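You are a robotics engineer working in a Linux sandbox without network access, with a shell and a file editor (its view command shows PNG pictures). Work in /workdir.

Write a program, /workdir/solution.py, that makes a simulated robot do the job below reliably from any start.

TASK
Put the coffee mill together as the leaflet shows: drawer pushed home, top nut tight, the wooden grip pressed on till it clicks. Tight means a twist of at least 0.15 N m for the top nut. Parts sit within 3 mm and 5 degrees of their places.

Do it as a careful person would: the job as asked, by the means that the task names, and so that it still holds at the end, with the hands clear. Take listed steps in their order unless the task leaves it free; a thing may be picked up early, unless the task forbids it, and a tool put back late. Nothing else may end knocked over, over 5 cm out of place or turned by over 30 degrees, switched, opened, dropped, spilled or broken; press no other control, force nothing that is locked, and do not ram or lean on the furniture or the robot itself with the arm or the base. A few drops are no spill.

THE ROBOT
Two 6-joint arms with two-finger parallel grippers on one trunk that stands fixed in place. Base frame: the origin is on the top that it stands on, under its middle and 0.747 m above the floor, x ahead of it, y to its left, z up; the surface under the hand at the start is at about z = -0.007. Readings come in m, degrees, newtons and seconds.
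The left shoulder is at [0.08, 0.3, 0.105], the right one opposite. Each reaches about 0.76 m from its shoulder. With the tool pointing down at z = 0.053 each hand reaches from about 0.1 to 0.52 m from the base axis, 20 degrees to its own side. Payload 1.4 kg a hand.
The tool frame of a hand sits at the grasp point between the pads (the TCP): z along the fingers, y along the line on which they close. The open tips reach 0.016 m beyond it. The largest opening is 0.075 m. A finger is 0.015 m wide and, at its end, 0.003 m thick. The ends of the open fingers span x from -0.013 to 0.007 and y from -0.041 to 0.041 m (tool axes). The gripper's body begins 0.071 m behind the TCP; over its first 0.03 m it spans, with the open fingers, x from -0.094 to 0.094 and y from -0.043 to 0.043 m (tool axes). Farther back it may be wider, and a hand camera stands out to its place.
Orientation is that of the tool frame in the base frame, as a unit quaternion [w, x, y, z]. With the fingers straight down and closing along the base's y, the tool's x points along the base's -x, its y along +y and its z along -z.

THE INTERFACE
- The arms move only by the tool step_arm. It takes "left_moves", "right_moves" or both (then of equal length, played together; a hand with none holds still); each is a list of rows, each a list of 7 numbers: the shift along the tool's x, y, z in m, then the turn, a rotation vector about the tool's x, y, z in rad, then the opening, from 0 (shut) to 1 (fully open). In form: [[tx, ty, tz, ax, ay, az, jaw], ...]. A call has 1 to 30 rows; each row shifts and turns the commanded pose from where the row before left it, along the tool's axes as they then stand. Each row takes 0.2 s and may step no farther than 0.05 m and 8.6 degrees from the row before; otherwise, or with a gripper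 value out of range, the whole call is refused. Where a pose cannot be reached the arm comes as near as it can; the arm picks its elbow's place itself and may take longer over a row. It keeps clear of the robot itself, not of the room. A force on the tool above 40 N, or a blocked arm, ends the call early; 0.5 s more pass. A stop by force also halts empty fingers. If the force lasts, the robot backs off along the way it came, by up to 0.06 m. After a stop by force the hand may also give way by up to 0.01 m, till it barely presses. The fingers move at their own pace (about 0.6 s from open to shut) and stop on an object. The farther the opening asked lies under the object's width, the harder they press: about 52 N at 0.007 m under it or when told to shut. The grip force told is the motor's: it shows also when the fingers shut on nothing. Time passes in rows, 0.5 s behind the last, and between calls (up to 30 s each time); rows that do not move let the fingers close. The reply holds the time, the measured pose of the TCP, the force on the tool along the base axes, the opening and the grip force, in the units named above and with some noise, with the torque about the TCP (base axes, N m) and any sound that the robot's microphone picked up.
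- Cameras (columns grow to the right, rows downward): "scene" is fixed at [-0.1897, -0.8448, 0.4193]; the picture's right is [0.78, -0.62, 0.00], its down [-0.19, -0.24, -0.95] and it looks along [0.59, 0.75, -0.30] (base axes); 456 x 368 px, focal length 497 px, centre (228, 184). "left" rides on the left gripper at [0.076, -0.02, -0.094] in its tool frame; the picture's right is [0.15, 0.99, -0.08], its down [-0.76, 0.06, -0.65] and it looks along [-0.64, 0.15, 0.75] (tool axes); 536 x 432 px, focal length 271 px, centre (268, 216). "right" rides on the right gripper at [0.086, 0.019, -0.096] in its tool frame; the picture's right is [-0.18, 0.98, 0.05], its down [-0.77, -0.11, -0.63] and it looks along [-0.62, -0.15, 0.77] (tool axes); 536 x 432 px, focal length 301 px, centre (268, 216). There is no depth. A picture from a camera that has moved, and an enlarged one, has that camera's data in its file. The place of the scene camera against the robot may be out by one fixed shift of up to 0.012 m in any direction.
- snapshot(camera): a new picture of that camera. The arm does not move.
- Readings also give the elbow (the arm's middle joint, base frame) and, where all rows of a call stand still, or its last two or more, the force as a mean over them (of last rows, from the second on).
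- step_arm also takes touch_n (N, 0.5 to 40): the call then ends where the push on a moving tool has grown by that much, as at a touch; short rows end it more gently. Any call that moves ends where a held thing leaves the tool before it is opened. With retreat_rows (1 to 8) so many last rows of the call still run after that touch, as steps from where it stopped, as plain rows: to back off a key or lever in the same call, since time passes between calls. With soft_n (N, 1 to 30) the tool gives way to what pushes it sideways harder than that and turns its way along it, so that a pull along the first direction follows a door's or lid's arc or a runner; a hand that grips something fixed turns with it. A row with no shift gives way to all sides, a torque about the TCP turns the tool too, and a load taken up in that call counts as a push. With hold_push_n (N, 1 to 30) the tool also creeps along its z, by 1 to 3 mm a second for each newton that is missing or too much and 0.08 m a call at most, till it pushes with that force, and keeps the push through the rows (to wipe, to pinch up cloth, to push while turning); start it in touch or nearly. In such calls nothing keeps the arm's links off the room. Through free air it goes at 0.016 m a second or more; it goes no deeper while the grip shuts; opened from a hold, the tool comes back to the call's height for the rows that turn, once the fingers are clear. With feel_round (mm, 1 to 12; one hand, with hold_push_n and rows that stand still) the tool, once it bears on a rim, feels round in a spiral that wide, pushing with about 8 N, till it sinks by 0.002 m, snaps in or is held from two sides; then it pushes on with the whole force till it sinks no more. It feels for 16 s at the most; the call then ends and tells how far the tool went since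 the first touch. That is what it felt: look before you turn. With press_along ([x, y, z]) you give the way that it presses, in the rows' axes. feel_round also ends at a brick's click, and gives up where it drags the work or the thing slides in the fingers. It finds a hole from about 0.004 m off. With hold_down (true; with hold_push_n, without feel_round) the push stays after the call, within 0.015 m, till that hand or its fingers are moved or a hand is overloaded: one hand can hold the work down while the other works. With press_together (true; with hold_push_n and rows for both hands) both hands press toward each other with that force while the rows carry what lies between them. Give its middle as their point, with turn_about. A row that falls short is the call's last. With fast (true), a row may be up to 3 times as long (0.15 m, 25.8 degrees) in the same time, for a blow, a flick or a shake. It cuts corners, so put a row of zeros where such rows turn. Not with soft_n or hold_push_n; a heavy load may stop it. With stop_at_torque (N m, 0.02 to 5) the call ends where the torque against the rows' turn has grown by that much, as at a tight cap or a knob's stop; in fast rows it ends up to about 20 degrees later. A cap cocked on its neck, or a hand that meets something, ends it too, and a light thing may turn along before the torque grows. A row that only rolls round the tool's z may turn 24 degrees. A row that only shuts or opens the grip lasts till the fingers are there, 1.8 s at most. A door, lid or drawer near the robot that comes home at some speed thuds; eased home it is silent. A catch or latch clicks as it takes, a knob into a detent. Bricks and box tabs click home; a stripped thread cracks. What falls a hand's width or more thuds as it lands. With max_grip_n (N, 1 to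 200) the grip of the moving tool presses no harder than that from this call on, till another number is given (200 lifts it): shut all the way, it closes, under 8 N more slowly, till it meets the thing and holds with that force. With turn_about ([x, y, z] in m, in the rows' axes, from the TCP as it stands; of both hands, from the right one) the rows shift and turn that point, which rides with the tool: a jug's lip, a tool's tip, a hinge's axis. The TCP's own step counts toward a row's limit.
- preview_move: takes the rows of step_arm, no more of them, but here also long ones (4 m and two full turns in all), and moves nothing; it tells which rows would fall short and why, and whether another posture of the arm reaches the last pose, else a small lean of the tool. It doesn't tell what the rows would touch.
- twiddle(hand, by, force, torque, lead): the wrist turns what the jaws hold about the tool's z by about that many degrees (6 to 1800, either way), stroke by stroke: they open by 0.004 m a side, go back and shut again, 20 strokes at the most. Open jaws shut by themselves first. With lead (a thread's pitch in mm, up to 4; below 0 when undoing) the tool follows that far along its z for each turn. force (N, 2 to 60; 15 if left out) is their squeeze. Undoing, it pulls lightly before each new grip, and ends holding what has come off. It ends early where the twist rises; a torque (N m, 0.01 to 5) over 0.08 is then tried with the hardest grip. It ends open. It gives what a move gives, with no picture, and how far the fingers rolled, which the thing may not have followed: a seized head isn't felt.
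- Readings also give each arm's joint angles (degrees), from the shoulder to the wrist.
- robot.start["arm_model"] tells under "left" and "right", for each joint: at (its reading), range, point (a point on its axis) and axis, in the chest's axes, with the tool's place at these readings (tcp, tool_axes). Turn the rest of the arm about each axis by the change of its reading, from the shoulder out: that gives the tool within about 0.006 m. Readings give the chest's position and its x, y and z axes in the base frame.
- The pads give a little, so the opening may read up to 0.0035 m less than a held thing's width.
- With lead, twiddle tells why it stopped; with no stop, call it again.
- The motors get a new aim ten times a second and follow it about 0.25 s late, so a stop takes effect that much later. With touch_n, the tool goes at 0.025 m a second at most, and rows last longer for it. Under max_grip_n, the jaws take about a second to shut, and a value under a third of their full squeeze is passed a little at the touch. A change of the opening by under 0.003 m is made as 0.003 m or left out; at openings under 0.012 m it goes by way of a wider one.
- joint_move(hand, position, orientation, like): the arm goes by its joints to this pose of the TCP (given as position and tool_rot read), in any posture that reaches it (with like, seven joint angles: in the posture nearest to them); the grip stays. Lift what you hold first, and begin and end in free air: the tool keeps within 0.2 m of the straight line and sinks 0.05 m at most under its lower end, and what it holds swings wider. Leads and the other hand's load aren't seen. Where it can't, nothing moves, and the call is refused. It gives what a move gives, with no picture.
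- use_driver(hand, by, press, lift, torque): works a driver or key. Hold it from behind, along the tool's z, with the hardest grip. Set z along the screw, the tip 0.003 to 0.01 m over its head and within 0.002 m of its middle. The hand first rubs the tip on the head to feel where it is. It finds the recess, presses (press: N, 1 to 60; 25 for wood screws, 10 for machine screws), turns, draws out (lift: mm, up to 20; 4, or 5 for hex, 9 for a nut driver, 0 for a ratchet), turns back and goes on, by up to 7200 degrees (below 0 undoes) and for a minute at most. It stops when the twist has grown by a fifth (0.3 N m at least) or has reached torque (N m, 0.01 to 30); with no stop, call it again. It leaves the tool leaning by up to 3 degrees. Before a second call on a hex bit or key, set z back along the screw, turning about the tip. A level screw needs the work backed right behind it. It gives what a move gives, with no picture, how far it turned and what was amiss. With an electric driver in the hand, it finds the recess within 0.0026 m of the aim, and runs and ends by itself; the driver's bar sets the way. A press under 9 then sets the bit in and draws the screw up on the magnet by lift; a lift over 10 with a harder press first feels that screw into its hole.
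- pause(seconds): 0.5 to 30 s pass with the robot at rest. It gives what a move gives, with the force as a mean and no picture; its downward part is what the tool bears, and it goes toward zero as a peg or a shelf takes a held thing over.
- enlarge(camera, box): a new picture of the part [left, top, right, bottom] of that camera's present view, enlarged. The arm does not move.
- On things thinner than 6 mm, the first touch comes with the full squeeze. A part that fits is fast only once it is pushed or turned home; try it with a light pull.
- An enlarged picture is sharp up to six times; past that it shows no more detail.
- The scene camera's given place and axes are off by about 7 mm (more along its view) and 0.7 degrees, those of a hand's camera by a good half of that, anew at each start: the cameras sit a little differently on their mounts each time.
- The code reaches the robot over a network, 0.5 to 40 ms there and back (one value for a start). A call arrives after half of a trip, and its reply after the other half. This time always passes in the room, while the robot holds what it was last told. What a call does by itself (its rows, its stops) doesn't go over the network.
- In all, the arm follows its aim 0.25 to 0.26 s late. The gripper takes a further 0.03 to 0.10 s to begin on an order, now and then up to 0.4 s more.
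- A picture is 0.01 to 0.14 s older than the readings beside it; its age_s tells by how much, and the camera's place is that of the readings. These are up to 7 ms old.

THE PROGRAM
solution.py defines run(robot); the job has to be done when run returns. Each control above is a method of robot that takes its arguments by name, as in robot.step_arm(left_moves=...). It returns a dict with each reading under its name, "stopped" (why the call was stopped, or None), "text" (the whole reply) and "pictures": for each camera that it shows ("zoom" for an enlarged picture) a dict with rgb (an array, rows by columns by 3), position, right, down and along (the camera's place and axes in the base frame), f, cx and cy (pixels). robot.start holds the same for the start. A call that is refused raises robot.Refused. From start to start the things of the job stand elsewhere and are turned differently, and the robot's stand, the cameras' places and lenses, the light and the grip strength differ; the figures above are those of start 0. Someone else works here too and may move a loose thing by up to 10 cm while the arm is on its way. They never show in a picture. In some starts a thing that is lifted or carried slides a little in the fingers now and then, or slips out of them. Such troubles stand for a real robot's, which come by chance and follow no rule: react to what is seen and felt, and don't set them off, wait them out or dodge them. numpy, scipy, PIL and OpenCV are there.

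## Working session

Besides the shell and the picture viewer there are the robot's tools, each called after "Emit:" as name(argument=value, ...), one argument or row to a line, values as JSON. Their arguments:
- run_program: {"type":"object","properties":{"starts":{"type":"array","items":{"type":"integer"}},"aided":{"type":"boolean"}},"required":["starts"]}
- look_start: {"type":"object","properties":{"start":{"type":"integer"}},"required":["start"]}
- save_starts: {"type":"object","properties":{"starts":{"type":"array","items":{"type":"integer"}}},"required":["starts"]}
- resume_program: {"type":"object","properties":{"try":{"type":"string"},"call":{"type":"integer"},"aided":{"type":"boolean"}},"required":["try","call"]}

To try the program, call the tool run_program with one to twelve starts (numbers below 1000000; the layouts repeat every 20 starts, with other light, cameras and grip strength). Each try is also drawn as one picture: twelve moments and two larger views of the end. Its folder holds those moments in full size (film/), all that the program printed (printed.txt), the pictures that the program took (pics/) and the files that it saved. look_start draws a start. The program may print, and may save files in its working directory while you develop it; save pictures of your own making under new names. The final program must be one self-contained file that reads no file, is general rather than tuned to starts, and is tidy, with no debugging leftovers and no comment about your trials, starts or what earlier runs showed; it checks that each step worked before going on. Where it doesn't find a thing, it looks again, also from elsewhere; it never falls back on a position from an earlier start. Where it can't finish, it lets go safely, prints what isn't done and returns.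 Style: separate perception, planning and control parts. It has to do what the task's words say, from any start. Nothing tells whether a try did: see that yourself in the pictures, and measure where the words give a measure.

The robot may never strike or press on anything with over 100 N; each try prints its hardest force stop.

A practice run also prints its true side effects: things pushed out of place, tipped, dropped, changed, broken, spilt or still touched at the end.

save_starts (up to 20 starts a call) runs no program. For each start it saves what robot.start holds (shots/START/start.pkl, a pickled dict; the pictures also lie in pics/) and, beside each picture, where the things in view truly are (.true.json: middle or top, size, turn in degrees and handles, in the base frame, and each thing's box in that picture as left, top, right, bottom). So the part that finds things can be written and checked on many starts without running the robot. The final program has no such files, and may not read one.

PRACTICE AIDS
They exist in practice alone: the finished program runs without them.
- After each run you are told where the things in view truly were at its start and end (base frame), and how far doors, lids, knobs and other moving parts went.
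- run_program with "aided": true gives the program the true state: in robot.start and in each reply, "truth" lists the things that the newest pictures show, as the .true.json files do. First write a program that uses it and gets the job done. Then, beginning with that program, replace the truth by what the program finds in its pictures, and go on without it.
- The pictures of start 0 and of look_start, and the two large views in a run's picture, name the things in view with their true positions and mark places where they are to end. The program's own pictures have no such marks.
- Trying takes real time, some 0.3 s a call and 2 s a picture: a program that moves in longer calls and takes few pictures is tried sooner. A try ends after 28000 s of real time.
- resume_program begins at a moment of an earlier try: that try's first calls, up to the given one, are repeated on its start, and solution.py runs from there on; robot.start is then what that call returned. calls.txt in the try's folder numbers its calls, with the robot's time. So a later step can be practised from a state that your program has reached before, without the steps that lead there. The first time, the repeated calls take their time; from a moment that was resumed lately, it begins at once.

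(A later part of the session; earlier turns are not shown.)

```bash
cd /workdir && cat src/32_fit.py src/34_search.py src/42_tracking.py
```

```text
# ---------------------------------------------------------------------------
# Perception: fitting shape models to the edges in pictures
# ---------------------------------------------------------------------------

def spread(across, up, tip, yaw):
    """Standard deviations of a pose, from mm and degrees."""
    return np.array([across * MM, across * MM, up * MM, tip * DEG, tip * DEG, yaw * DEG])


def sample(image, pixels):
    """The image's values at (rows, columns, 2) pixel positions; zero outside it."""
    return cv2.remap(image, pixels.astype(np.float32), None, cv2.INTER_LINEAR)


def gradients(view):
    """The picture's gradient tensor (xx, xy, yy) over brightness and colour, in units of its grain."""
    if "gradients" not in view.cache:
        red, green, blue = np.log(view.rgb.astype(np.float32) + 25).transpose(2, 0, 1)
        tensor = 0
        for channel, blur, floor in (((red + green + blue) / 3, 0.8, 0.0045), (red - blue, 1.1, 0.003),
                                     (green - (red + blue) / 2, 1.1, 0.002)):
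            smooth = cv2.GaussianBlur(channel, (0, 0), blur)
            dx, dy = (cv2.Scharr(smooth, cv2.CV_32F, k, 1 - k, scale=1 / 32) for k in (1, 0))
            grain = max(1.3 * float(np.percentile(np.hypot(dx, dy)[::3, ::3], 30)), floor)
            tensor = tensor + np.dstack([dx * dx, dx * dy, dy * dy]) / grain ** 2
        view.cache["gradients"] = tensor
    return view.cache["gradients"]


def edge_strength(view, pixels, normals):
    """How clearly the picture changes across, and not along, an edge."""
    xx, xy, yy = sample(gradients(view), pixels).transpose(2, 0, 1)
    nx, ny = normals.T[:, :, None].astype(np.float32)
    across = np.maximum(xx * nx * nx + 2 * xy * nx * ny + yy * ny * ny, 0)
    return np.maximum(np.sqrt(across) - 1.5 * np.sqrt(np.maximum(xx + yy - across, 0)) - 1, 0)


@dataclass
class Outline:
    """The visible edge samples of one body in one picture."""
    rows: np.ndarray
    points: np.ndarray
    pixels: np.ndarray
    normals: np.ndarray
    slopes: np.ndarray  # pixels along the normal per metre that the point moves
    weights: np.ndarray


def outline(body, view, blockers=(), limit=400):
    edges = body.shape.edges
    sight = apply(inverse(body.pose), view.pose[:3, 3]) / body.scale - edges[:, :3]
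    first, second = (np.einsum("ij,ij->i", edges[:, k:k + 3], sight) > 0 for k in (6, 9))
    rows = np.flatnonzero((first != second) | (first & second & (edges[:, 12] > 0)))
    edges, rim = edges[rows], (first != second)[rows]
    outward = unit(edges[:, 6:9] + edges[:, 9:12])
    sideways = unit(np.cross(edges[:, 3:6], sight[rows]))
    outward[rim] = (sideways * np.sign((sideways * outward).sum(1, keepdims=True)))[rim]
    points = apply(body.pose, (edges[:, :3] + edges[:, 13:] * outward) * body.scale)
    pixels, depth = view.project(points)
    keep = np.flatnonzero(view.contains(pixels, 3) & (depth > 0.02))
    keep = keep[::1 + len(keep) // (2 * limit)]
    for blocker in (body, *(b for b in blockers if b is not body)):
        probes = points[keep] + 0.3 * MM * outward[keep] @ body.pose[:3, :3].T
        keep = keep[~blocker.hides(probes, view.pose[:3, 3])]
    points, pixels = points[keep], pixels[keep]
    ahead, _ = view.project(points + 1e-4 * edges[keep, 3:6] @ body.pose[:3, :3].T)
    normals = unit(ahead - pixels)[:, ::-1] * [1, -1]
    local = np.c_[normals * view.f, -((pixels - view.centre) * normals).sum(1)] / depth[keep, None]
    weights = np.where(rim, 1.0, np.where(edges[:, 13] > 0, 0.15, 0.7))[keep]
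    return Outline(rows[keep], points, pixels, normals, local @ view.pose[:3, :3].T, weights)


@dataclass(eq=False)
class Freedom:
    """Bodies or views that may move together, about a pivot, within a spread (base axes)."""
    members: list
    spread: np.ndarray
    pivot: np.ndarray = None

    def __post_init__(self):
        self.pivot = np.array(self.members[0].pose[:3, 3] if self.pivot is None else self.pivot)

    def move(self, twist):
        motion = about(self.pivot, from_twist(twist))
        self.pivot = self.pivot + twist[:3]
        for member in self.members:
            member.pose = motion @ member.pose


def camera_freedoms(views):
    return [Freedom([view], spread(1.2, 1.2, 0.2, 0.2)) for view in views]


class Fit:
    """Moves bodies and cameras within their freedoms till the models' edges lie on the pictures'."""

    def __init__(self, bodies, views, freedoms, blockers=(), scale_spread=0.0):
        self.bodies, self.views, self.freedoms = bodies, views, freedoms
        self.blockers = [blocker for blocker in blockers if blocker not in bodies]
        self.spread = np.concatenate([f.spread for f in freedoms] + [[scale_spread]])
        self.state = np.zeros(len(self.spread))  # in units of the spread
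        self.random = np.random.default_rng(0)

    def poses(self):
        return [(member, member.pose) for freedom in self.freedoms for member in freedom.members]

    def run(self, search=True):
        if search:
            self.measure(None)
            self.move(self.search())
        for tolerances in ((4, 3, 2, 2), (1.5, 1, 1, 1)):
            self.measure(3 * tolerances[0])
            self.move(self.settle(tolerances))
        return self

    def measure(self, reach):
        """Reads the edge strength along each sample's normal, and how each freedom moves the sample."""
        self.outlines, slopes = [], []
        for view in self.views:
            for body in self.bodies:
                line = outline(body, view, self.bodies + self.blockers + view.gripper() + view.others)
                columns = [np.c_[line.slopes, np.cross(line.points - f.pivot, line.slopes)]
                           * ((body in f.members) - (view in f.members)) for f in self.freedoms]
                growth = (line.slopes * (line.points - body.pose[:3, 3])).sum(1, keepdims=True)
                if len(line.points):
                    self.outlines.append((body, view, line))
                    slopes.append(np.hstack(columns + [growth]) * self.spread)
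        if not slopes:
            raise Trouble("the thing looked for isn't in view")
        self.slopes = np.vstack(slopes)
        self.weights = np.concatenate([line.weights for _, _, line in self.outlines])
        per_metre = np.concatenate([norm(line.slopes, axis=1) for _, _, line in self.outlines])
        self.blur = np.hypot(0.6, 0.17 * MM * per_metre)  # pixels by which a right match may be off
        wanted = 2.7 * np.percentile(norm(self.slopes, axis=1), 90) if reach is None else reach * self.blur.max()
        self.reach = int(np.clip(wanted, 4, 110))
        steps = np.arange(-self.reach, self.reach + 1)[:, None]
        self.strength = np.vstack([edge_strength(view, line.pixels[:, None] + steps * line.normals[:, None],
                                                 line.normals) for _, view, line in self.outlines])

    def search(self):
        """A particle search over all freedoms, from coarse to fine."""
        pick = np.sort(self.random.permutation(len(self.slopes))[:450])
        slopes, strength = self.slopes[pick].astype(np.float32), self.strength[pick]
        merit = strength / (strength + 3) * self.weights[pick, None].astype(np.float32)
        blur = self.blur[pick]
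        values, axes = np.linalg.eigh((slopes / blur[:, None]).T @ (slopes / blur[:, None]) / len(pick))
        particles = self.random.normal(size=(900, len(self.state))) * self.random.uniform(0.2, 1.3, (900, 1))
        start = (np.arange(len(pick)) * merit.shape[1]).astype(np.int32)
        for width in np.geomspace(max(0.45 * np.sqrt(values.sum()), 1.5), 1.2, 9):
            field_ = np.zeros_like(merit)
            sizes = np.round(width * blur).astype(int)
            for size in np.unique(sizes):
                wide = ndimage.maximum_filter1d(merit[sizes == size], size + 1, axis=1)
                field_[sizes == size] = ndimage.uniform_filter1d(wide, 2 * size + 1, axis=1)
            field_[:, [0, -1]] = field_.mean(1, keepdims=True)
            at = np.clip(particles.astype(np.float32) @ slopes.T + (self.reach + 0.5), 0, 2 * self.reach)
            score = 160 * field_.ravel()[at.astype(np.int32) + start].mean(1) - 0.5 * (particles ** 2).sum(1)
            best = particles[np.argsort(-score)[:40]]
            jitter = np.minimum(0.35, 0.45 * width / np.sqrt(np.maximum(values, 1e-9)))
            noise = self.random.normal(size=(560, len(jitter))) * self.random.uniform(0.2, 1, (560, 1)) * jitter
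            particles = np.vstack([best, best[(40 * self.random.random(560) ** 2).astype(int)] + noise @ axes.T])
            particles -= particles @ axes[:, values < 1e-3] @ axes[:, values < 1e-3].T
        return best[0]

    def settle(self, tolerances):
        """Robust least squares on the nearest clear edge of each sample."""
        left, here, right = self.strength[:, :-2], self.strength[:, 1:-1], self.strength[:, 2:]
        merit = np.where((here > left) & (here >= right), here / (here + 3), 0)
        offsets = np.arange(1 - self.reach, self.reach) + np.clip(
            0.5 * (right - left) / np.maximum(2 * here - left - right, 1e-6), -0.5, 0.5)
        rows, step = np.arange(len(merit)), np.zeros(len(self.state))
        for tolerance in tolerances:
            miss = (offsets - (self.slopes @ step)[:, None]) / (tolerance * self.blur[:, None])
            likely = merit / (1 + 0.5 * miss ** 2) ** 2
            best = likely.argmax(1)
            weight = 0.5 * self.weights * likely[rows, best] / (tolerance * self.blur) ** 2
            step = np.linalg.solve(self.slopes.T * weight @ self.slopes + np.eye(len(step)),
                                   self.slopes.T @ (weight * offsets[rows, best]) - self.state)
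        self.misses = offsets[rows, best] - self.slopes @ step
        self.hits = np.minimum(2 * merit[rows, best], 1) * (np.abs(self.misses) < 1.6 * self.blur)
        return step

    def move(self, step):
        self.state += step
        change = step * self.spread
        for k, freedom in enumerate(self.freedoms):
            freedom.move(change[6 * k:6 * k + 6])
        for body in self.bodies:
            body.scale *= 1 + change[-1]

    def tally(self, body=None, where=None):
        """How many of a body's edge samples are confirmed, and how many are in view; `where` picks by x, y, z (mm)."""
        chosen = np.concatenate([np.full(len(line.rows), body in (None, owner))
                                 & (where is None or where(*(owner.shape.edges[line.rows, :3] / MM).T))
                                 for owner, _, line in self.outlines])
        return (self.hits * self.weights)[chosen].sum(), self.weights[chosen].sum()

    def support(self, body=None, where=None):
        """The share of a body's visible edges that the pictures confirm."""
        confirmed, visible = self.tally(body, where)
        return confirmed / (visible + 4)


def restore(poses):
    for thing, pose in poses:
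        thing.pose = pose


def best_fit(bodies, views, freedoms, blockers, least, yaws=(), where=None):
    """Fits ever more loosely till the first body is well confirmed; None, with nothing moved, if it never is.

    It is the first freedom that is loosened. With `yaws`, it is also tried turned by each of them,
    and the edges picked by `where` decide.
    """
    best, best_score, best_poses = None, -np.inf, []
    for slack in (1, 2.5, 6):
        for yaw in yaws if len(yaws) and slack < 6 else [0]:
            own = [replace(freedom, spread=freedom.spread * (1 if k else slack)) for k, freedom in enumerate(freedoms)]
            fit = Fit(bodies, views, own, blockers)
            own[0].move(np.r_[0, 0, 0, yaw * bodies[0].pose[:3, 2]])
            score = fit.run().support(bodies[0]) + (fit.support(bodies[0], where) if where else 0) - 0.01 * slack
            if score > best_score:
                best, best_score, best_poses = fit, score, fit.poses()
            restore(fit.before)
        if best.support(bodies[0]) > least + 0.2:
            break
    dbg_fit(best)  #DBG
    if best.support(bodies[0]) < least:
        return None
    restore(best_poses)
    return best
# ---------------------------------------------------------------------------
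# Perception: searching the table
#
# All pictures are projected onto level planes. An edge that truly lies in such
# a plane falls on the same place from everywhere, so it stands out in their mean.
# ---------------------------------------------------------------------------

CELL, LAYER = 2.5 * MM, 4 * MM
WORK_AREA = np.array([[-0.1, -0.75], [0.75, 0.75]])


def ground_cells(area, cell):
    return np.stack(np.meshgrid(*(np.arange(low, high, cell) for low, high in area.T), 0, indexing="ij"), -1)[:, :, 0]


def edges_from_above(view, reach=1.5, size=401):
    """A picture's edges as a camera that looks straight down would see them.

    Per pixel: the edge's merit times the cosine and the sine of twice its angle, and a weight that is in both.
    """
    if "from above" not in view.cache:
        slopes = np.linspace(-reach, reach, size)
        rays = np.stack(np.meshgrid(slopes, slopes, -1, indexing="ij"), -1)[:, :, 0]
        pixels, _ = view.project(view.pose[:3, 3] + rays)
        xx, xy, yy = sample(gradients(view), pixels).transpose(2, 0, 1)
        u, v = (np.gradient(pixels, axis=0) + 1j * np.gradient(pixels, axis=1)).transpose(2, 0, 1)
        strength = np.maximum(np.sqrt(np.hypot(xx - yy, 2 * xy)) - 1.5, 0)
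        weight = (sample(view.open_area(), pixels) == 255) / (rays ** 2).sum(-1)
        edge = np.exp(1j * np.angle(xx * u * u + 2 * xy * u * v + yy * v * v)) * strength / (strength + 3) * weight
        view.cache["from above"] = np.dstack([edge.real, edge.imag, weight]).astype(np.float32)
    return view.cache["from above"], (size - 1) / (2 * reach)


class EdgeVolume:
    """The level edges over an area of the table, layer by layer."""

    def __init__(self, views, area):
        self.views, self.cells, self.layers = views, ground_cells(area, CELL), {}

    def layer(self, index):
        if index not in self.layers:
            total = 0
            for view in self.views:
                edges, focal = edges_from_above(view)
                height = max(view.pose[2, 3] - index * LAYER, 0.02)
                corner = (self.cells[0, 0] - view.pose[:3, 3])[1::-1] * focal / height + len(edges) // 2
                warp = np.c_[np.eye(2) * CELL * focal / height, corner]
                total += cv2.warpAffine(edges, warp, self.cells.shape[1::-1], flags=cv2.INTER_LINEAR | cv2.WARP_INVERSE_MAP)
            self.layers[index] = cv2.GaussianBlur(total[..., :2] / (total[..., 2:] + 0.3), (0, 0), 0.6)
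        return self.layers[index]

    def candidates(self, body, yaws, count=14):
        """The likeliest poses for a body that rests on the face on which it rests now."""
        middle = body.middle() * [1, 1, 0]
        points, tangents = level_edges(body)
        border = int(norm((points - middle)[:, :2], axis=1).max() / CELL) + 2
        heights, which = np.unique(np.round(points[:, 2] / LAYER).astype(int), return_inverse=True)
        volume = np.pad([self.layer(k).view(np.complex64)[..., 0] for k in heights], [(0, 0)] + [(border, border)] * 2)
        width = volume.shape[2]
        inner = np.arange(volume[0].size).reshape(-1, width)[border:-border, border:-border].ravel()
        best, best_yaw = np.zeros(len(inner)), np.zeros(len(inner))
        for yaw in yaws:
            steps = np.round(apply(turn(2, yaw), points - middle)[:, :2] / CELL).astype(int)
            offsets = which * volume[0].size + steps @ [width, 1]
            factors = np.exp(-2j * (heading(tangents) + yaw + np.pi / 2)).astype(np.complex64)
            live, score = inner, np.zeros(len(inner), np.float32)
            for summed, (offset, factor) in enumerate(zip(offsets, factors), 1):
                score += (volume.take(live + offset) * factor).real
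                if summed in (12, 40):
                    live, score = live[score > 0.07 * summed], score[score > 0.07 * summed]
            at = np.searchsorted(inner, live)
            best_yaw[at[score > best[at]]] = yaw
            best[at] = np.maximum(best[at], score)
        poses, cells, least = [], self.cells.reshape(-1, 3), 0.55 * best.max()
        while len(poses) < count and best.max() > least:
            k = best.argmax()
            poses.append(shift(cells[k]) @ turn(2, best_yaw[k]) @ shift(-middle) @ body.pose)
            best[norm(cells - cells[k], axis=1) < border * CELL] = 0
        return poses


def level_edges(body, count=160):
    """Points and tangents on a body's level edges, drawn by how well they show from above."""
    edges = moved_edges(body.pose, body.shape.edges * np.r_[[body.scale] * 3, [1] * 11])
    edges = edges[np.abs(edges[:, 5]) < 0.35]
    points = edges[:, :3] + (edges[:, 13:] + 0.3 * MM) * unit(edges[:, 6:9] + edges[:, 9:12])
    weights = np.zeros(len(edges))
    for sight in apply(turn(2, np.arange(8) * np.pi / 4 + 0.1), [0.3, 0, 0.7]):
        first, second = edges[:, 6:9] @ sight > 0, edges[:, 9:12] @ sight > 0
        shows = (first != second) + 0.4 * (first & second & (edges[:, 12] > 0) & (edges[:, 13] == 0))
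        weights += shows * ~body.hides(points, body.pose[:3, 3] + sight)
    pick = np.searchsorted(np.cumsum(weights) / weights.sum(), (np.arange(count) + 0.5) / count)
    pick = np.random.default_rng(0).permutation(pick)
    return points[pick], edges[pick, 3:6]


def nearest_views(views, point, count=10):
    showing = [view for view in views if sample(view.open_area(), view.project([[point]])[0])[0, 0] == 255]
    return sorted(showing, key=lambda view: norm(view.pose[:3, 3] - point))[:count]


def tint(body, views):
    """A body's brightness, redness and yellowness against the table around it, as log ratios."""
    middle = body.middle()
    inner = middle + 0.6 * (body.skin() - middle)
    around = middle * [1, 1, 0] + apply(turn(2, ALL_ROUND), [norm(body.corners()[0] - middle) + 15 * MM, 0, 0])
    colours = [[np.median(sample(view.rgb, view.project(points[None])[0])[0], axis=0) + 5.0
                for points in (inner, around)] for view in views]
    red, green, blue = np.median([np.log(own / table) for own, table in colours], axis=0)
    return np.array([green, red - green, green - blue])
# ---------------------------------------------------------------------------
# Perception: close looks
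#
# The first view is that of the working hand. Its camera stays fixed in a fit,
# so that all poses come out as that arm sees them.
# ---------------------------------------------------------------------------

SPINDLE = ("shaft", "collar", "crank", "nut", "grip")  # the parts that turn together


def lugs(x, y, z):
    return (np.abs(x) > 21) & (np.abs(y) < 4)


def flats(x, y, z):
    return (z > 118.6) & (z < 129.8)


def yaw_spread(name, degrees):
    return 0 if name in ROUND else degrees


def refit_standing(scene, name, views, margin=0.0):
    """Refines the pose of a part on the table, with all that goes with it; tells whether it is there."""
    body, group = scene.parts[name], scene.group(name)
    yaw = 4 if lying(body) else yaw_spread(name, 3)
    freedoms = [Freedom(group, spread(2.5, 0.6, 0, yaw), body.middle()), *camera_freedoms(views[1:])]
    bodies, scan = [body], {}
    if name == "shaft" and len(group) > 1:
        bodies = group
        freedoms.append(Freedom([body], spread(0.5, 0.5, 1.2, 0)))
    if name == "ring":
        scan = {"yaws": np.arange(-90, 90, 15) * DEG, "where": lugs}
    return best_fit(bodies, views, freedoms, scene.parts.values(), LOOKS[name].support + margin, **scan) is not None


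def stack_freedoms(scene, stack, pivot):
    """How the mill may be off with all that is on it, and how its shaft may lean and turn."""
    freedoms = [Freedom(stack, spread(1.5, 1, 0, 0.7), pivot)]
    spindle = [scene.parts[name] for name in SPINDLE if scene.parts[name] in stack]
    if spindle:
        held_upright = scene.parts["hopper"] in stack
        freedoms.append(Freedom(spindle, spread(0.3, 0.2, 0.3 if held_upright else 1.5, 2.5 * held_upright)))
    return freedoms


def refit_held(scene, name, pad, views, over_mill):
    """Refines how a part sits in the hand and, over the mill, where that is; tells whether all of it shows."""
    held, under = scene.parts[name], scene.stack if over_mill else []
    freedoms = [Freedom([held], spread(1.2, 1.2, 2, yaw_spread(name, 2)), pad), *camera_freedoms(views[1:])]
    if over_mill:
        freedoms += stack_freedoms(scene, under, pad)
    fit = best_fit([held, *under], views, freedoms, (), LOOKS[name].support - 0.05)
    return fit is not None and fit.support() > 0.3


def refit_mounted(scene, name, views, yaws=(), where=None, margin=-0.08):
    """Refines the pose of a part on the mill against the parts under it; tells whether it is there."""
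    body = scene.parts[name]
    under = [other for other in scene.stack if other is not body]
    freedoms = [Freedom([body], spread(1, 1.5, 2, yaw_spread(name, 4))), *camera_freedoms(views[1:]),
                *stack_freedoms(scene, [*under, body], None)]
    return best_fit([body, *under], views, freedoms, (), LOOKS[name].support + margin, yaws, where) is not None


def refit_flats(scene, views):
    """Finds how the shaft is turned; tells whether it is there."""
    shaft = scene.parts["shaft"]
    return refit_mounted(scene, "shaft", views) and best_fit(
        [shaft], views, [Freedom([shaft], spread(0.15, 0.15, 0, 3))], scene.stack, 0.3, np.arange(0, 60, 6) * DEG, flats)


def refit_fallen(scene, name, views):
    """Fits a part that may have dropped into its seat, or nearly; tells whether it is there."""
    if len(scene.group(name)) > 1:
        return refit_standing(scene, name, views, 0.05)
    scan = {"ring": (np.arange(-90, 90, 15) * DEG, lugs), "crank": (ALL_ROUND, None)}.get(name, ((), None))
    return refit_mounted(scene, name, views, *scan, margin=0.05)
```

```bash
cd /workdir && cat src/48_grasps.py src/21_shapes.py; ./sm 039
```

```text
# ---------------------------------------------------------------------------
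# Planning: grasps and places
# ---------------------------------------------------------------------------

PAD = np.array([0, 0, 9 * MM])  # the middle of the fingertips' pads, in the tool frame
PITCHES, BOTH_WAYS = np.arange(-30, 36, 5) * DEG, np.array([0, np.pi])
SEATED = {  # how high (mm) each part rests once it is put on; the nut and the grip have farther to go from there
    "shaft": 59, "ring": 89.8, "hopper": 89.6, "lid": 145, "collar": 167, "crank": 178, "nut": 195.4, "grip": 186.7}
WEIGHTS = {"mill": 6.0, "drawer": 0.5, "shaft": 1.0, "ring": 1.0, "hopper": 1.5, "lid": 1.0, "crank": 0.6}  # N
SEAT_TOP, SHAFT_LENGTH, CRANK_RADIUS = 103, 140, 80.2  # mm
POST_RADIUS = 66 * MM  # how near to the shaft the fingers come that keep the crank from turning
STROKE = np.linspace(52, -52, 14) * DEG  # the hand's turn on the nut
DRAWER_HOME, DRAWER_GRASP, DRAWER_LENGTH = np.array([0, -53, 12]), np.array([0, 10, 18]), 96.8  # mm
OVER_SHAFT = SEATED["shaft"] + SHAFT_LENGTH + 10
WAISTS = {  # where (mm) to take a part that has tipped over, and how wide it is there
    "grip": ((0, 0, 22), 26), "shaft": ((0, 0, 80), 9.6), "nut": ((0, 0, 11), 23.4), "collar": ((0, 0, 7), 28),
    "ring": ((0, 0, 20), 41.2)}

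# The narrow places on a part's way down: a height on the part, and the point (mm) of another part that it has to pass.
SHAFT_TIP = "shaft", (0, 0, SHAFT_LENGTH)
GATES = {
    "shaft": (0, "mill", (0, 0, 68)), "ring": (0, "mill", (0, 0, SEAT_TOP)), "hopper": (39, *SHAFT_TIP),
    "lid": (3, *SHAFT_TIP), "collar": (0, *SHAFT_TIP), "crank": (0, *SHAFT_TIP), "nut": (0, *SHAFT_TIP),
    "grip": (0, "crank", (CRANK_RADIUS, 0, 27.5))}


def pinch(point, yaw, pitch):
    """Tool poses whose pads are over a point and whose tips reach down to it.

    The camera side faces `yaw`, and a positive pitch lowers it.
    """
    below_pad = np.maximum(6.5 * np.sin(pitch), -10 * np.sin(pitch)) * MM + 7 * MM * np.cos(pitch)
    return lifted(shift(point) @ turn(2, yaw) @ turn(1, pitch) @ turn(0, np.pi), below_pad) @ shift(-PAD)


@dataclass
class Grasps:
    """Ways to take a part: tool poses in the part's frame, and what each one costs."""
    tools: np.ndarray
    costs: np.ndarray
    width: float


def pinches(body, point, width, yaws=ALL_ROUND, pitches=PITCHES, best=10 * DEG):
    yaw, pitch = (a.ravel() for a in np.meshgrid(yaws, pitches))
    return Grasps(pinch(np.array(point) * MM * body.scale, yaw, pitch), np.abs(pitch - best) / (30 * DEG),
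                  width * MM * body.scale)


def pinches_from_above(body, point, width, yaws, best):
    """Grasps with the pads on a point of a body, whichever way up it lies; the yaws are those against the table."""
    level = pinches(body, (0, 0, 0), width, yaws, best=best)
    level.tools[:, :3, 3] += np.maximum(body.point(point) - apply(level.tools, PAD), [-np.inf, -np.inf, 0.5 * MM])
    return replace(level, tools=inverse(body.pose) @ level.tools)


def grasps_for(name, body):
    if name in WAISTS and lean(body.pose) > 40 * DEG:
        yaws = heading(body.pose[:3, 2]) + BOTH_WAYS if lying(body) else ALL_ROUND
        return pinches_from_above(body, *WAISTS[name], yaws, -25 * DEG)
    if name == "mill":
        return pinches(body, (0, 0, 92), 58.6, ALL_ROUND[np.abs(np.cos(ALL_ROUND)) > 0.4], best=0)
    if name == "drawer":
        return pinches(body, DRAWER_GRASP, 56.8, BOTH_WAYS + np.pi / 2, np.arange(-30, 46, 5) * DEG, best=35 * DEG)
    if name == "shaft":
        return pinches(body, (0, 0, 92), 9.6, pitches=np.arange(-30, 61, 10) * DEG, best=30 * DEG)
    if name == "hopper":
        rim = pinches(body, (0, 41.7, 48), 2, BOTH_WAYS, np.arange(30, 51, 5) * DEG, best=35 * DEG)
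        return Grasps((turn(2, ALL_ROUND)[:, None] @ rim.tools).reshape(-1, 4, 4), np.tile(rim.costs, len(ALL_ROUND)),
                      rim.width)
    if name == "crank":
        return pinches(body, (0, 0, 2), 18.8, np.array([-30, 30, 150, 210]) * DEG, best=20 * DEG)
    floor, width = {"ring": (14, 41.2), "lid": (12, 22.8), "collar": (2, 28), "nut": (5, 23.4), "grip": (14, 26)}[name]
    return pinches(body, (0, 0, floor), width, best=20 * DEG)


def spare_grasps(name, body):
    """More ways to take a part, which will do for moving it on the table."""
    if name == "drawer":
        return [pinches(body, (0, y, 14), 56.8, BOTH_WAYS + np.pi / 2) for y in (45, 80)] + [
            pinches(body, (0, 94.4, 14), 4.7, BOTH_WAYS)]
    if name == "crank":
        return [pinches(body, (45, 0, 1.5), 11, BOTH_WAYS),
                pinches(body, (CRANK_RADIUS, 0, 11), 5.8, ALL_ROUND[np.abs(np.sin(ALL_ROUND)) > 0.6])]
    if name in WAISTS and lying(body):
        return [pinches_from_above(body, *WAISTS[name], heading(body.pose[:3, 2]) + np.array([-25, 25, 155, 205]) * DEG, 0)]
    return []


def opening_for(width):
    return min(width + 18 * MM, FULL_GAP)


def hover_height(body, tool):
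    """How far above a grasp the fingers are well clear of the part, and a part on the mill has come off."""
    off = ((SEAT_TOP + 14 if body.shape is SHAPES["shaft"] else OVER_SHAFT) * MM - body.pose[2, 3]) * (body.pose[2, 3] > 0.05)
    return np.maximum(body.skin()[:, 2].max() + 24 * MM - apply(tool, PAD)[..., 2], max(off, 30 * MM))


def stacked(mill, heights, yaws=ALL_ROUND):
    """Poses on the mill's axis: for each yaw, one at each of the heights (mm)."""
    return mill.pose @ turn(2, yaws)[:, None] @ lifted(np.eye(4), np.array(heights) * MM * mill.scale)


def drawer_pose(mill, out, up=0.0):
    """The drawer's pose when it is pulled out and raised by so much (mm)."""
    out, up = np.broadcast_arrays(out, up)
    return mill.pose @ shift((DRAWER_HOME + np.stack([0 * out, -out, up], -1)) * MM * mill.scale)


def drawer_out(mill, pose):
    """How far (mm) a drawer at this pose is pulled out."""
    return DRAWER_HOME[1] - (inverse(mill.pose) @ pose)[1, 3] / (MM * mill.scale)


def place_for(name, parts, yaw):
    """The pose in which a part rests on the mill, turned by a yaw against it."""
    if name == "drawer":
        return drawer_pose(parts["mill"], np.clip(drawer_out(parts["mill"], parts[name].pose), 0, 60))
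    pose = stacked(parts["mill"], [SEATED[name]], np.array([yaw]))[0, 0]
    if name == "grip":
        pose[:2, 3] = parts["crank"].point((CRANK_RADIUS, 0, 8))[:2]
    return pose


def seats_for(name, parts):
    """The poses, on the mill or in the holder, that a part may have dropped into from where it was last seen."""
    body, seats = parts[name], []
    if name in (*SEATED, "drawer"):
        seats.append(place_for(name, parts, yaw_on(parts["mill"], body.pose)))
    if name == "shaft":
        seats.append(lifted(parts["holder"].pose, SHAFT_IN_HOLDER))
    return [seat for seat in seats if norm((seat - body.pose)[:2, 3]) < 0.03]


def gate_for(name, parts, yaw):
    """The pose in which a part comes to the narrow place that it has to pass."""
    mouth, target, point = GATES[name]
    pose = parts["mill"].pose @ turn(2, yaw)
    pose[:3, 3] = parts[target].point(point)
    return pose @ shift([0, 0, -mouth * MM * parts[name].scale])


def misplacement(name, parts):
    """How far a part is beside its place and above it, and how far it leans."""
    pose = inverse(place_for(name, parts, 0)) @ parts[name].pose
    return norm(pose[:2, 3]), pose[2, 3], lean(pose)


def in_place(name, parts):
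    """Whether a part rests where it should. The crank droops, and the nut may rock, till the nut is down."""
    beside, above, tilt = misplacement(name, parts)
    loose = name in ("crank", "nut", "drawer")
    return bool(beside < 4 * MM and -(10 if name == "nut" else 3) * MM < above < (2.3 + loose) * MM and tilt < (5 + 4 * loose) * DEG)


def lane_tools(mill, up):
    """The hand behind the drawer, when that is right out and when it is home."""
    return drawer_pose(mill, [112, 0], up) @ pinch(DRAWER_GRASP * MM, -np.pi / 2, 35 * DEG)


def ways_for(name, parts):
    """The ways by which a part can come to its place on the mill, and what each one costs."""
    mill = parts["mill"]
    if name == "drawer":
        outs = np.array([28, 33, 38])
        return np.array([drawer_pose(mill, [112, 112, out], [45, 1.5, 1.5]) for out in outs]), (outs - 28) / 16
    if name == "shaft":
        return stacked(mill, [SEAT_TOP + 14, SEATED[name]], np.arange(6) * 60 * DEG), 0.0
    if name == "ring":
        ways = np.repeat(stacked(mill, [OVER_SHAFT + 8, 170, 140, 110, SEATED[name]], np.array([0, np.pi])), 2, 0)
        for way, base in zip(ways, itertools.cycle(ARM_BASES.values())):
            tilt = from_twist(np.r_[0, 0, 0, 25 * DEG * unit(np.cross(mill.pose[:3, 3] - base[:3, 3], UP))])
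            for pose in way[:2]:
                middle = apply(pose, [0, 0, 7 * MM])
                pose[:] = about(middle, tilt) @ pose
        return ways, 0.0
    if name == "crank":
        yaws = wrap(yaw_on(mill, parts["shaft"].pose) + np.arange(6) * 60 * DEG)
        return stacked(mill, [OVER_SHAFT, SEATED[name]], yaws), 0.0
    if name == "grip":
        yaw = yaw_on(mill, parts["crank"].pose)
        pin = mill.at(mill.pose @ turn(2, yaw) @ shift([CRANK_RADIUS * MM * mill.scale, 0, 0]))
        return stacked(pin, [SEATED["crank"] + 37, SEATED[name]]), 0.0
    return stacked(mill, [OVER_SHAFT, SEATED[name]]), 0.0


def pushers():
    """Tool poses, in the drawer's frame, in which nearly shut fingertips touch its knob."""
    yaw, pitch = (a.ravel() for a in np.meshgrid(np.array([-20, 0, 20]) * DEG, np.array([35, 45, 55]) * DEG))
    tools = (shift(np.array([0, -17.4, 10]) * MM) @ turn(2, yaw - np.pi / 2) @ turn(1, pitch) @ turn(0, np.pi)
             @ shift([3 * MM, 0, -TIP]))
    return Grasps(tools, (np.abs(yaw) + np.abs(pitch - 45 * DEG)) / (15 * DEG), 6 * MM)


def nut_tools(nut, yaws, pitch):
    return pinch(nut.point((0, 0, 5)), np.asarray(yaws), np.full(np.shape(yaws), pitch))


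def post_tools(mill, azimuth):
    """Shut fingers that point at the shaft: first outside the crank's circle, then in its way."""
    points = [mill.point((0, 0, 172)) + apply(turn(2, azimuth), [radius * mill.scale, 0, 0]) for radius in (0.11, POST_RADIUS)]
    return pinch(np.array(points), azimuth - 5 * DEG, 75 * DEG)


def clamps(crank):
    """Level tool poses, in the crank's frame, in which the open fingers lie over the grip and under the crank's end."""
    yaw, roll = (a.ravel() for a in np.meshgrid(ALL_ROUND, [np.pi / 2, -np.pi / 2]))
    middle = np.array([CRANK_RADIUS, 0, 21.7]) * MM * crank.scale
    return Grasps(shift(middle) @ turn(2, yaw) @ turn(1, np.pi / 2) @ turn(2, roll) @ shift(-PAD), 0 * yaw, FULL_GAP)


@dataclass
class Transfer:
    """Which arm takes a part, how, and through which poses the part comes to its place."""
    arm: object
    grasp: np.ndarray
    width: float
    stations: np.ndarray
    cost: float


@dataclass
class NutWork:
    """Which arm turns the nut, from where, and how the other one holds the crank back."""
    arm: object
    yaw: float
    pitch: float
    post: np.ndarray
    azimuth: float
    cost: float
SHAPES = {
    "mill": Shape(
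        Block((-62.7, 62.7), (-54, 62.7), (3.5, 13), 2.5),
        *(Lathe([(0, 0), (7, 0), (7, 3.5), (0, 3.5)], (x, y, 0)) for x in (-47, 47) for y in (-42, 47)),
        Block((-60.8, 60.8), (-60.8, 60.8), (79, 90), 2.5, bore=31),
        Block((-53, -29.5), (-53, 53), (13, 79)),
        Block((29.5, 53), (-53, 53), (13, 79)),
        Block((-29.5, 29.5), (-53, -44), (49, 79)),
        Block((-29.5, 29.5), (44, 53), (13, 79)),
        Lathe([(16, 79), (32, 79), (32, 90), (29.3, 90), (29.3, 101), (27.4, 103), (22.1, 103), (21, 101.9),
               (21, 90), (16, 90)], slot=4.5),
        Block((-29.5, 29.5), (-8, 8), (58, 68), bore=5.5),
        Lathe([(3.9, 58), (7, 58), (7, 68), (3.9, 68)])),
    "drawer": Shape(
        Block((-28.5, 28.5), (0, 7.3), (0, 34.7)),
        *(prism([(23.8 * side, 7.3), (28.3 * side, 7.3), (28.3 * side, 91), (26.3 * side, 96.8),
                 (23.8 * side, 96.8)], (0, 32.8)) for side in (1, -1)),
        Block((-23.8, 23.8), (92.1, 96.8), (0, 31)),
        Block((-23.8, 23.8), (7.3, 92.1), (0, 3.8)),
        Lathe([(0, 0), (3.2, 0), (3.2, 5), (7.4, 9.6), (7.4, 14.4), (4.5, 17.4), (0, 17.4)], (0, 0, 18.5), np.pi / 2)),
    "holder": Shape(Block((-28.6, 28.6), (-28.6, 28.6), (0, 24.7), 1.5)),
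    "shaft": Shape(
        Lathe([(0, 0), (3, 0), (3, 20.7), (13.2, 20.7), (13.2, 24), (5.6, 47.6), (4.8, 47.6), (4.8, 118.5),
               (0, 118.5)]),
        Convex(hexagon(7.6, (118.5, 127.4)) + hexagon(5.5, (129.9,))),
        Lathe([(0, 129.9), (2.9, 129.9), (2.9, 138.4), (1.9, 140), (0, 140)])),
    "ring": Shape(
        Lathe([(15, 0), (20.6, 0), (20.6, 21), (17.6, 21), (12.9, 2.6)]),
        Block((20, 27.5), (-2.6, 2.6), (3, 11)),
        Block((-27.5, -20), (-2.6, 2.6), (3, 11))),
    "hopper": Shape(
        Lathe([(30.3, 0), (33.7, 0), (33.7, 22.7), (39.1, 33), (42, 46), (42.9, 61), (40.8, 61), (40, 46), (37.1, 34),
               (30.3, 23)]),
        Lathe([(5.4, 39), (9.9, 39), (9.9, 50), (5.4, 50)])),
    "lid": Shape(Lathe([(5.5, 5.8), (37, 5.8), (37, 0), (39.5, 0), (39.5, 5.8), (43.7, 5.8), (43.7, 8.7), (11.4, 8.7),
                        (11.4, 22), (5.5, 22)])),
    "collar": Shape(Lathe([(5.2, 0), (14, 0), (14, 10.7), (6.3, 10.7), (5.2, 9.6)])),
    "crank": Shape(
        Lathe([(4.2, 0), (10.5, 0), (10.5, 11.2), (4.2, 11.2)]),
        Block((9, 74), (-5.5, 5.5), (0.3, 7.3), 0.8),
        Lathe([(0, 0), (8.3, 0), (8.3, 8.1), (2.9, 8.1), (2.9, 25.7), (1.8, 27.5), (0, 27.5)], (80.2, 0, 0))),
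    "nut": Shape(Lathe([(0, 0), (8, 0), (8, 4.6), (11.7, 4.6), (11.7, 15.8), (10.1, 18.1), (0, 18.1)])),
    "grip": Shape(Lathe([(0, 0), (8.5, 0), (8.1, 6), (11.5, 14), (12.9, 19.5), (13, 26), (10.2, 31.5), (5.2, 34.4),
                         (0, 34.4)])),
}
ROUND = ("hopper", "lid", "collar", "nut")  # parts that look the same from every side
s/039_start5 
 74 millR 0.8 
 100 drawerL 2.6 {dropped drawer 332.8 262.9 29.2} !!115 dropped 
 140 drawerL 2.6 
 164 drawerL 0.2 o109 o106 o90 o71 o36 o37 o-1 
 225 shaftR 0.3 {dropped shaft 323.9 29.7 136.5} !!239 dropped 
 264 shaftR 4.1 !!267 the shaft isn't where it was !!376 can't find the shaft 
 489 shaftR 7.2 !!492 the shaft has shifted 
 498 shaftR 6.7 
 523 shaftR 2.6 s0.5 P(0.4 0.6 0.2) 
 567 ringR 2.0 {heard: thud} {dropped ring 324.3 -74.9 219.7} !!584 dropped 
 611 ringR 2.3 s0.1 P(0.6 -0.1 0.2) 
 651 hopperL 0.0 {heard: thud} {dropped hopper 336.2 95.3 216.1} !!663 dropped !!769 can't find the hopper !!876 can't find the hopper !!894 the thing looked for isn't in view !!1056 can't find the hopper !!1163 can't find the hopper !!1182 the thing looked for isn't in view !!1200 the thing looked for isn't in view !!1219 the thing looked for isn't in view
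 low 267:shaft 0.37, 501:shaft 0.46, 505:shaft 0.45, 511:shaft 0.48
s/039_start6 
 75 drawerR 5.1 {heard: thud} {dropped drawer 254.9 -0.9 127.4} !!86 dropped 
 112 drawerR 4.3 
 137 millR 0.9 
 161 drawerL 1.5 o109 o106 o89 o70 o38 o38 o-1 
 219 shaftR 0.0 {dropped shaft 352.7 5. 144.5} !!230 dropped 
 253 shaftR 5.0 
 275 shaftR 0.0 s1.0 P(0.3 0.6 0.2) 
 318 ringR 2.1 {heard: thud} {dropped ring 294.7 -29.6 153.2} !!336 dropped 
 361 ringR 1.7 s-0.0 P(0.8 -0.1 0.1) 
 398 hopperL 0.1 {heard: thud} {dropped hopper 305.3 13.3 260.8} !!411 dropped !!531 can't find the hopper !!647 can't find the hopper !!684 the thing looked for isn't in view !!718 the thing looked for isn't in view !!911 can't find the hopper !!929 the thing looked for isn't in view !!1118 can't find the hopper !!1252 can't find the hopper
 low 333:ring 0.44, 371:ring 0.45, 435:hopper 0.27, 531:hopper 0.27, 647:hopper 0.28, 744:grip 0.21, 907:hopper 0.40, 967:nut 0.00, 1118:hopper 0.31, 1248:hopper 0.28
```

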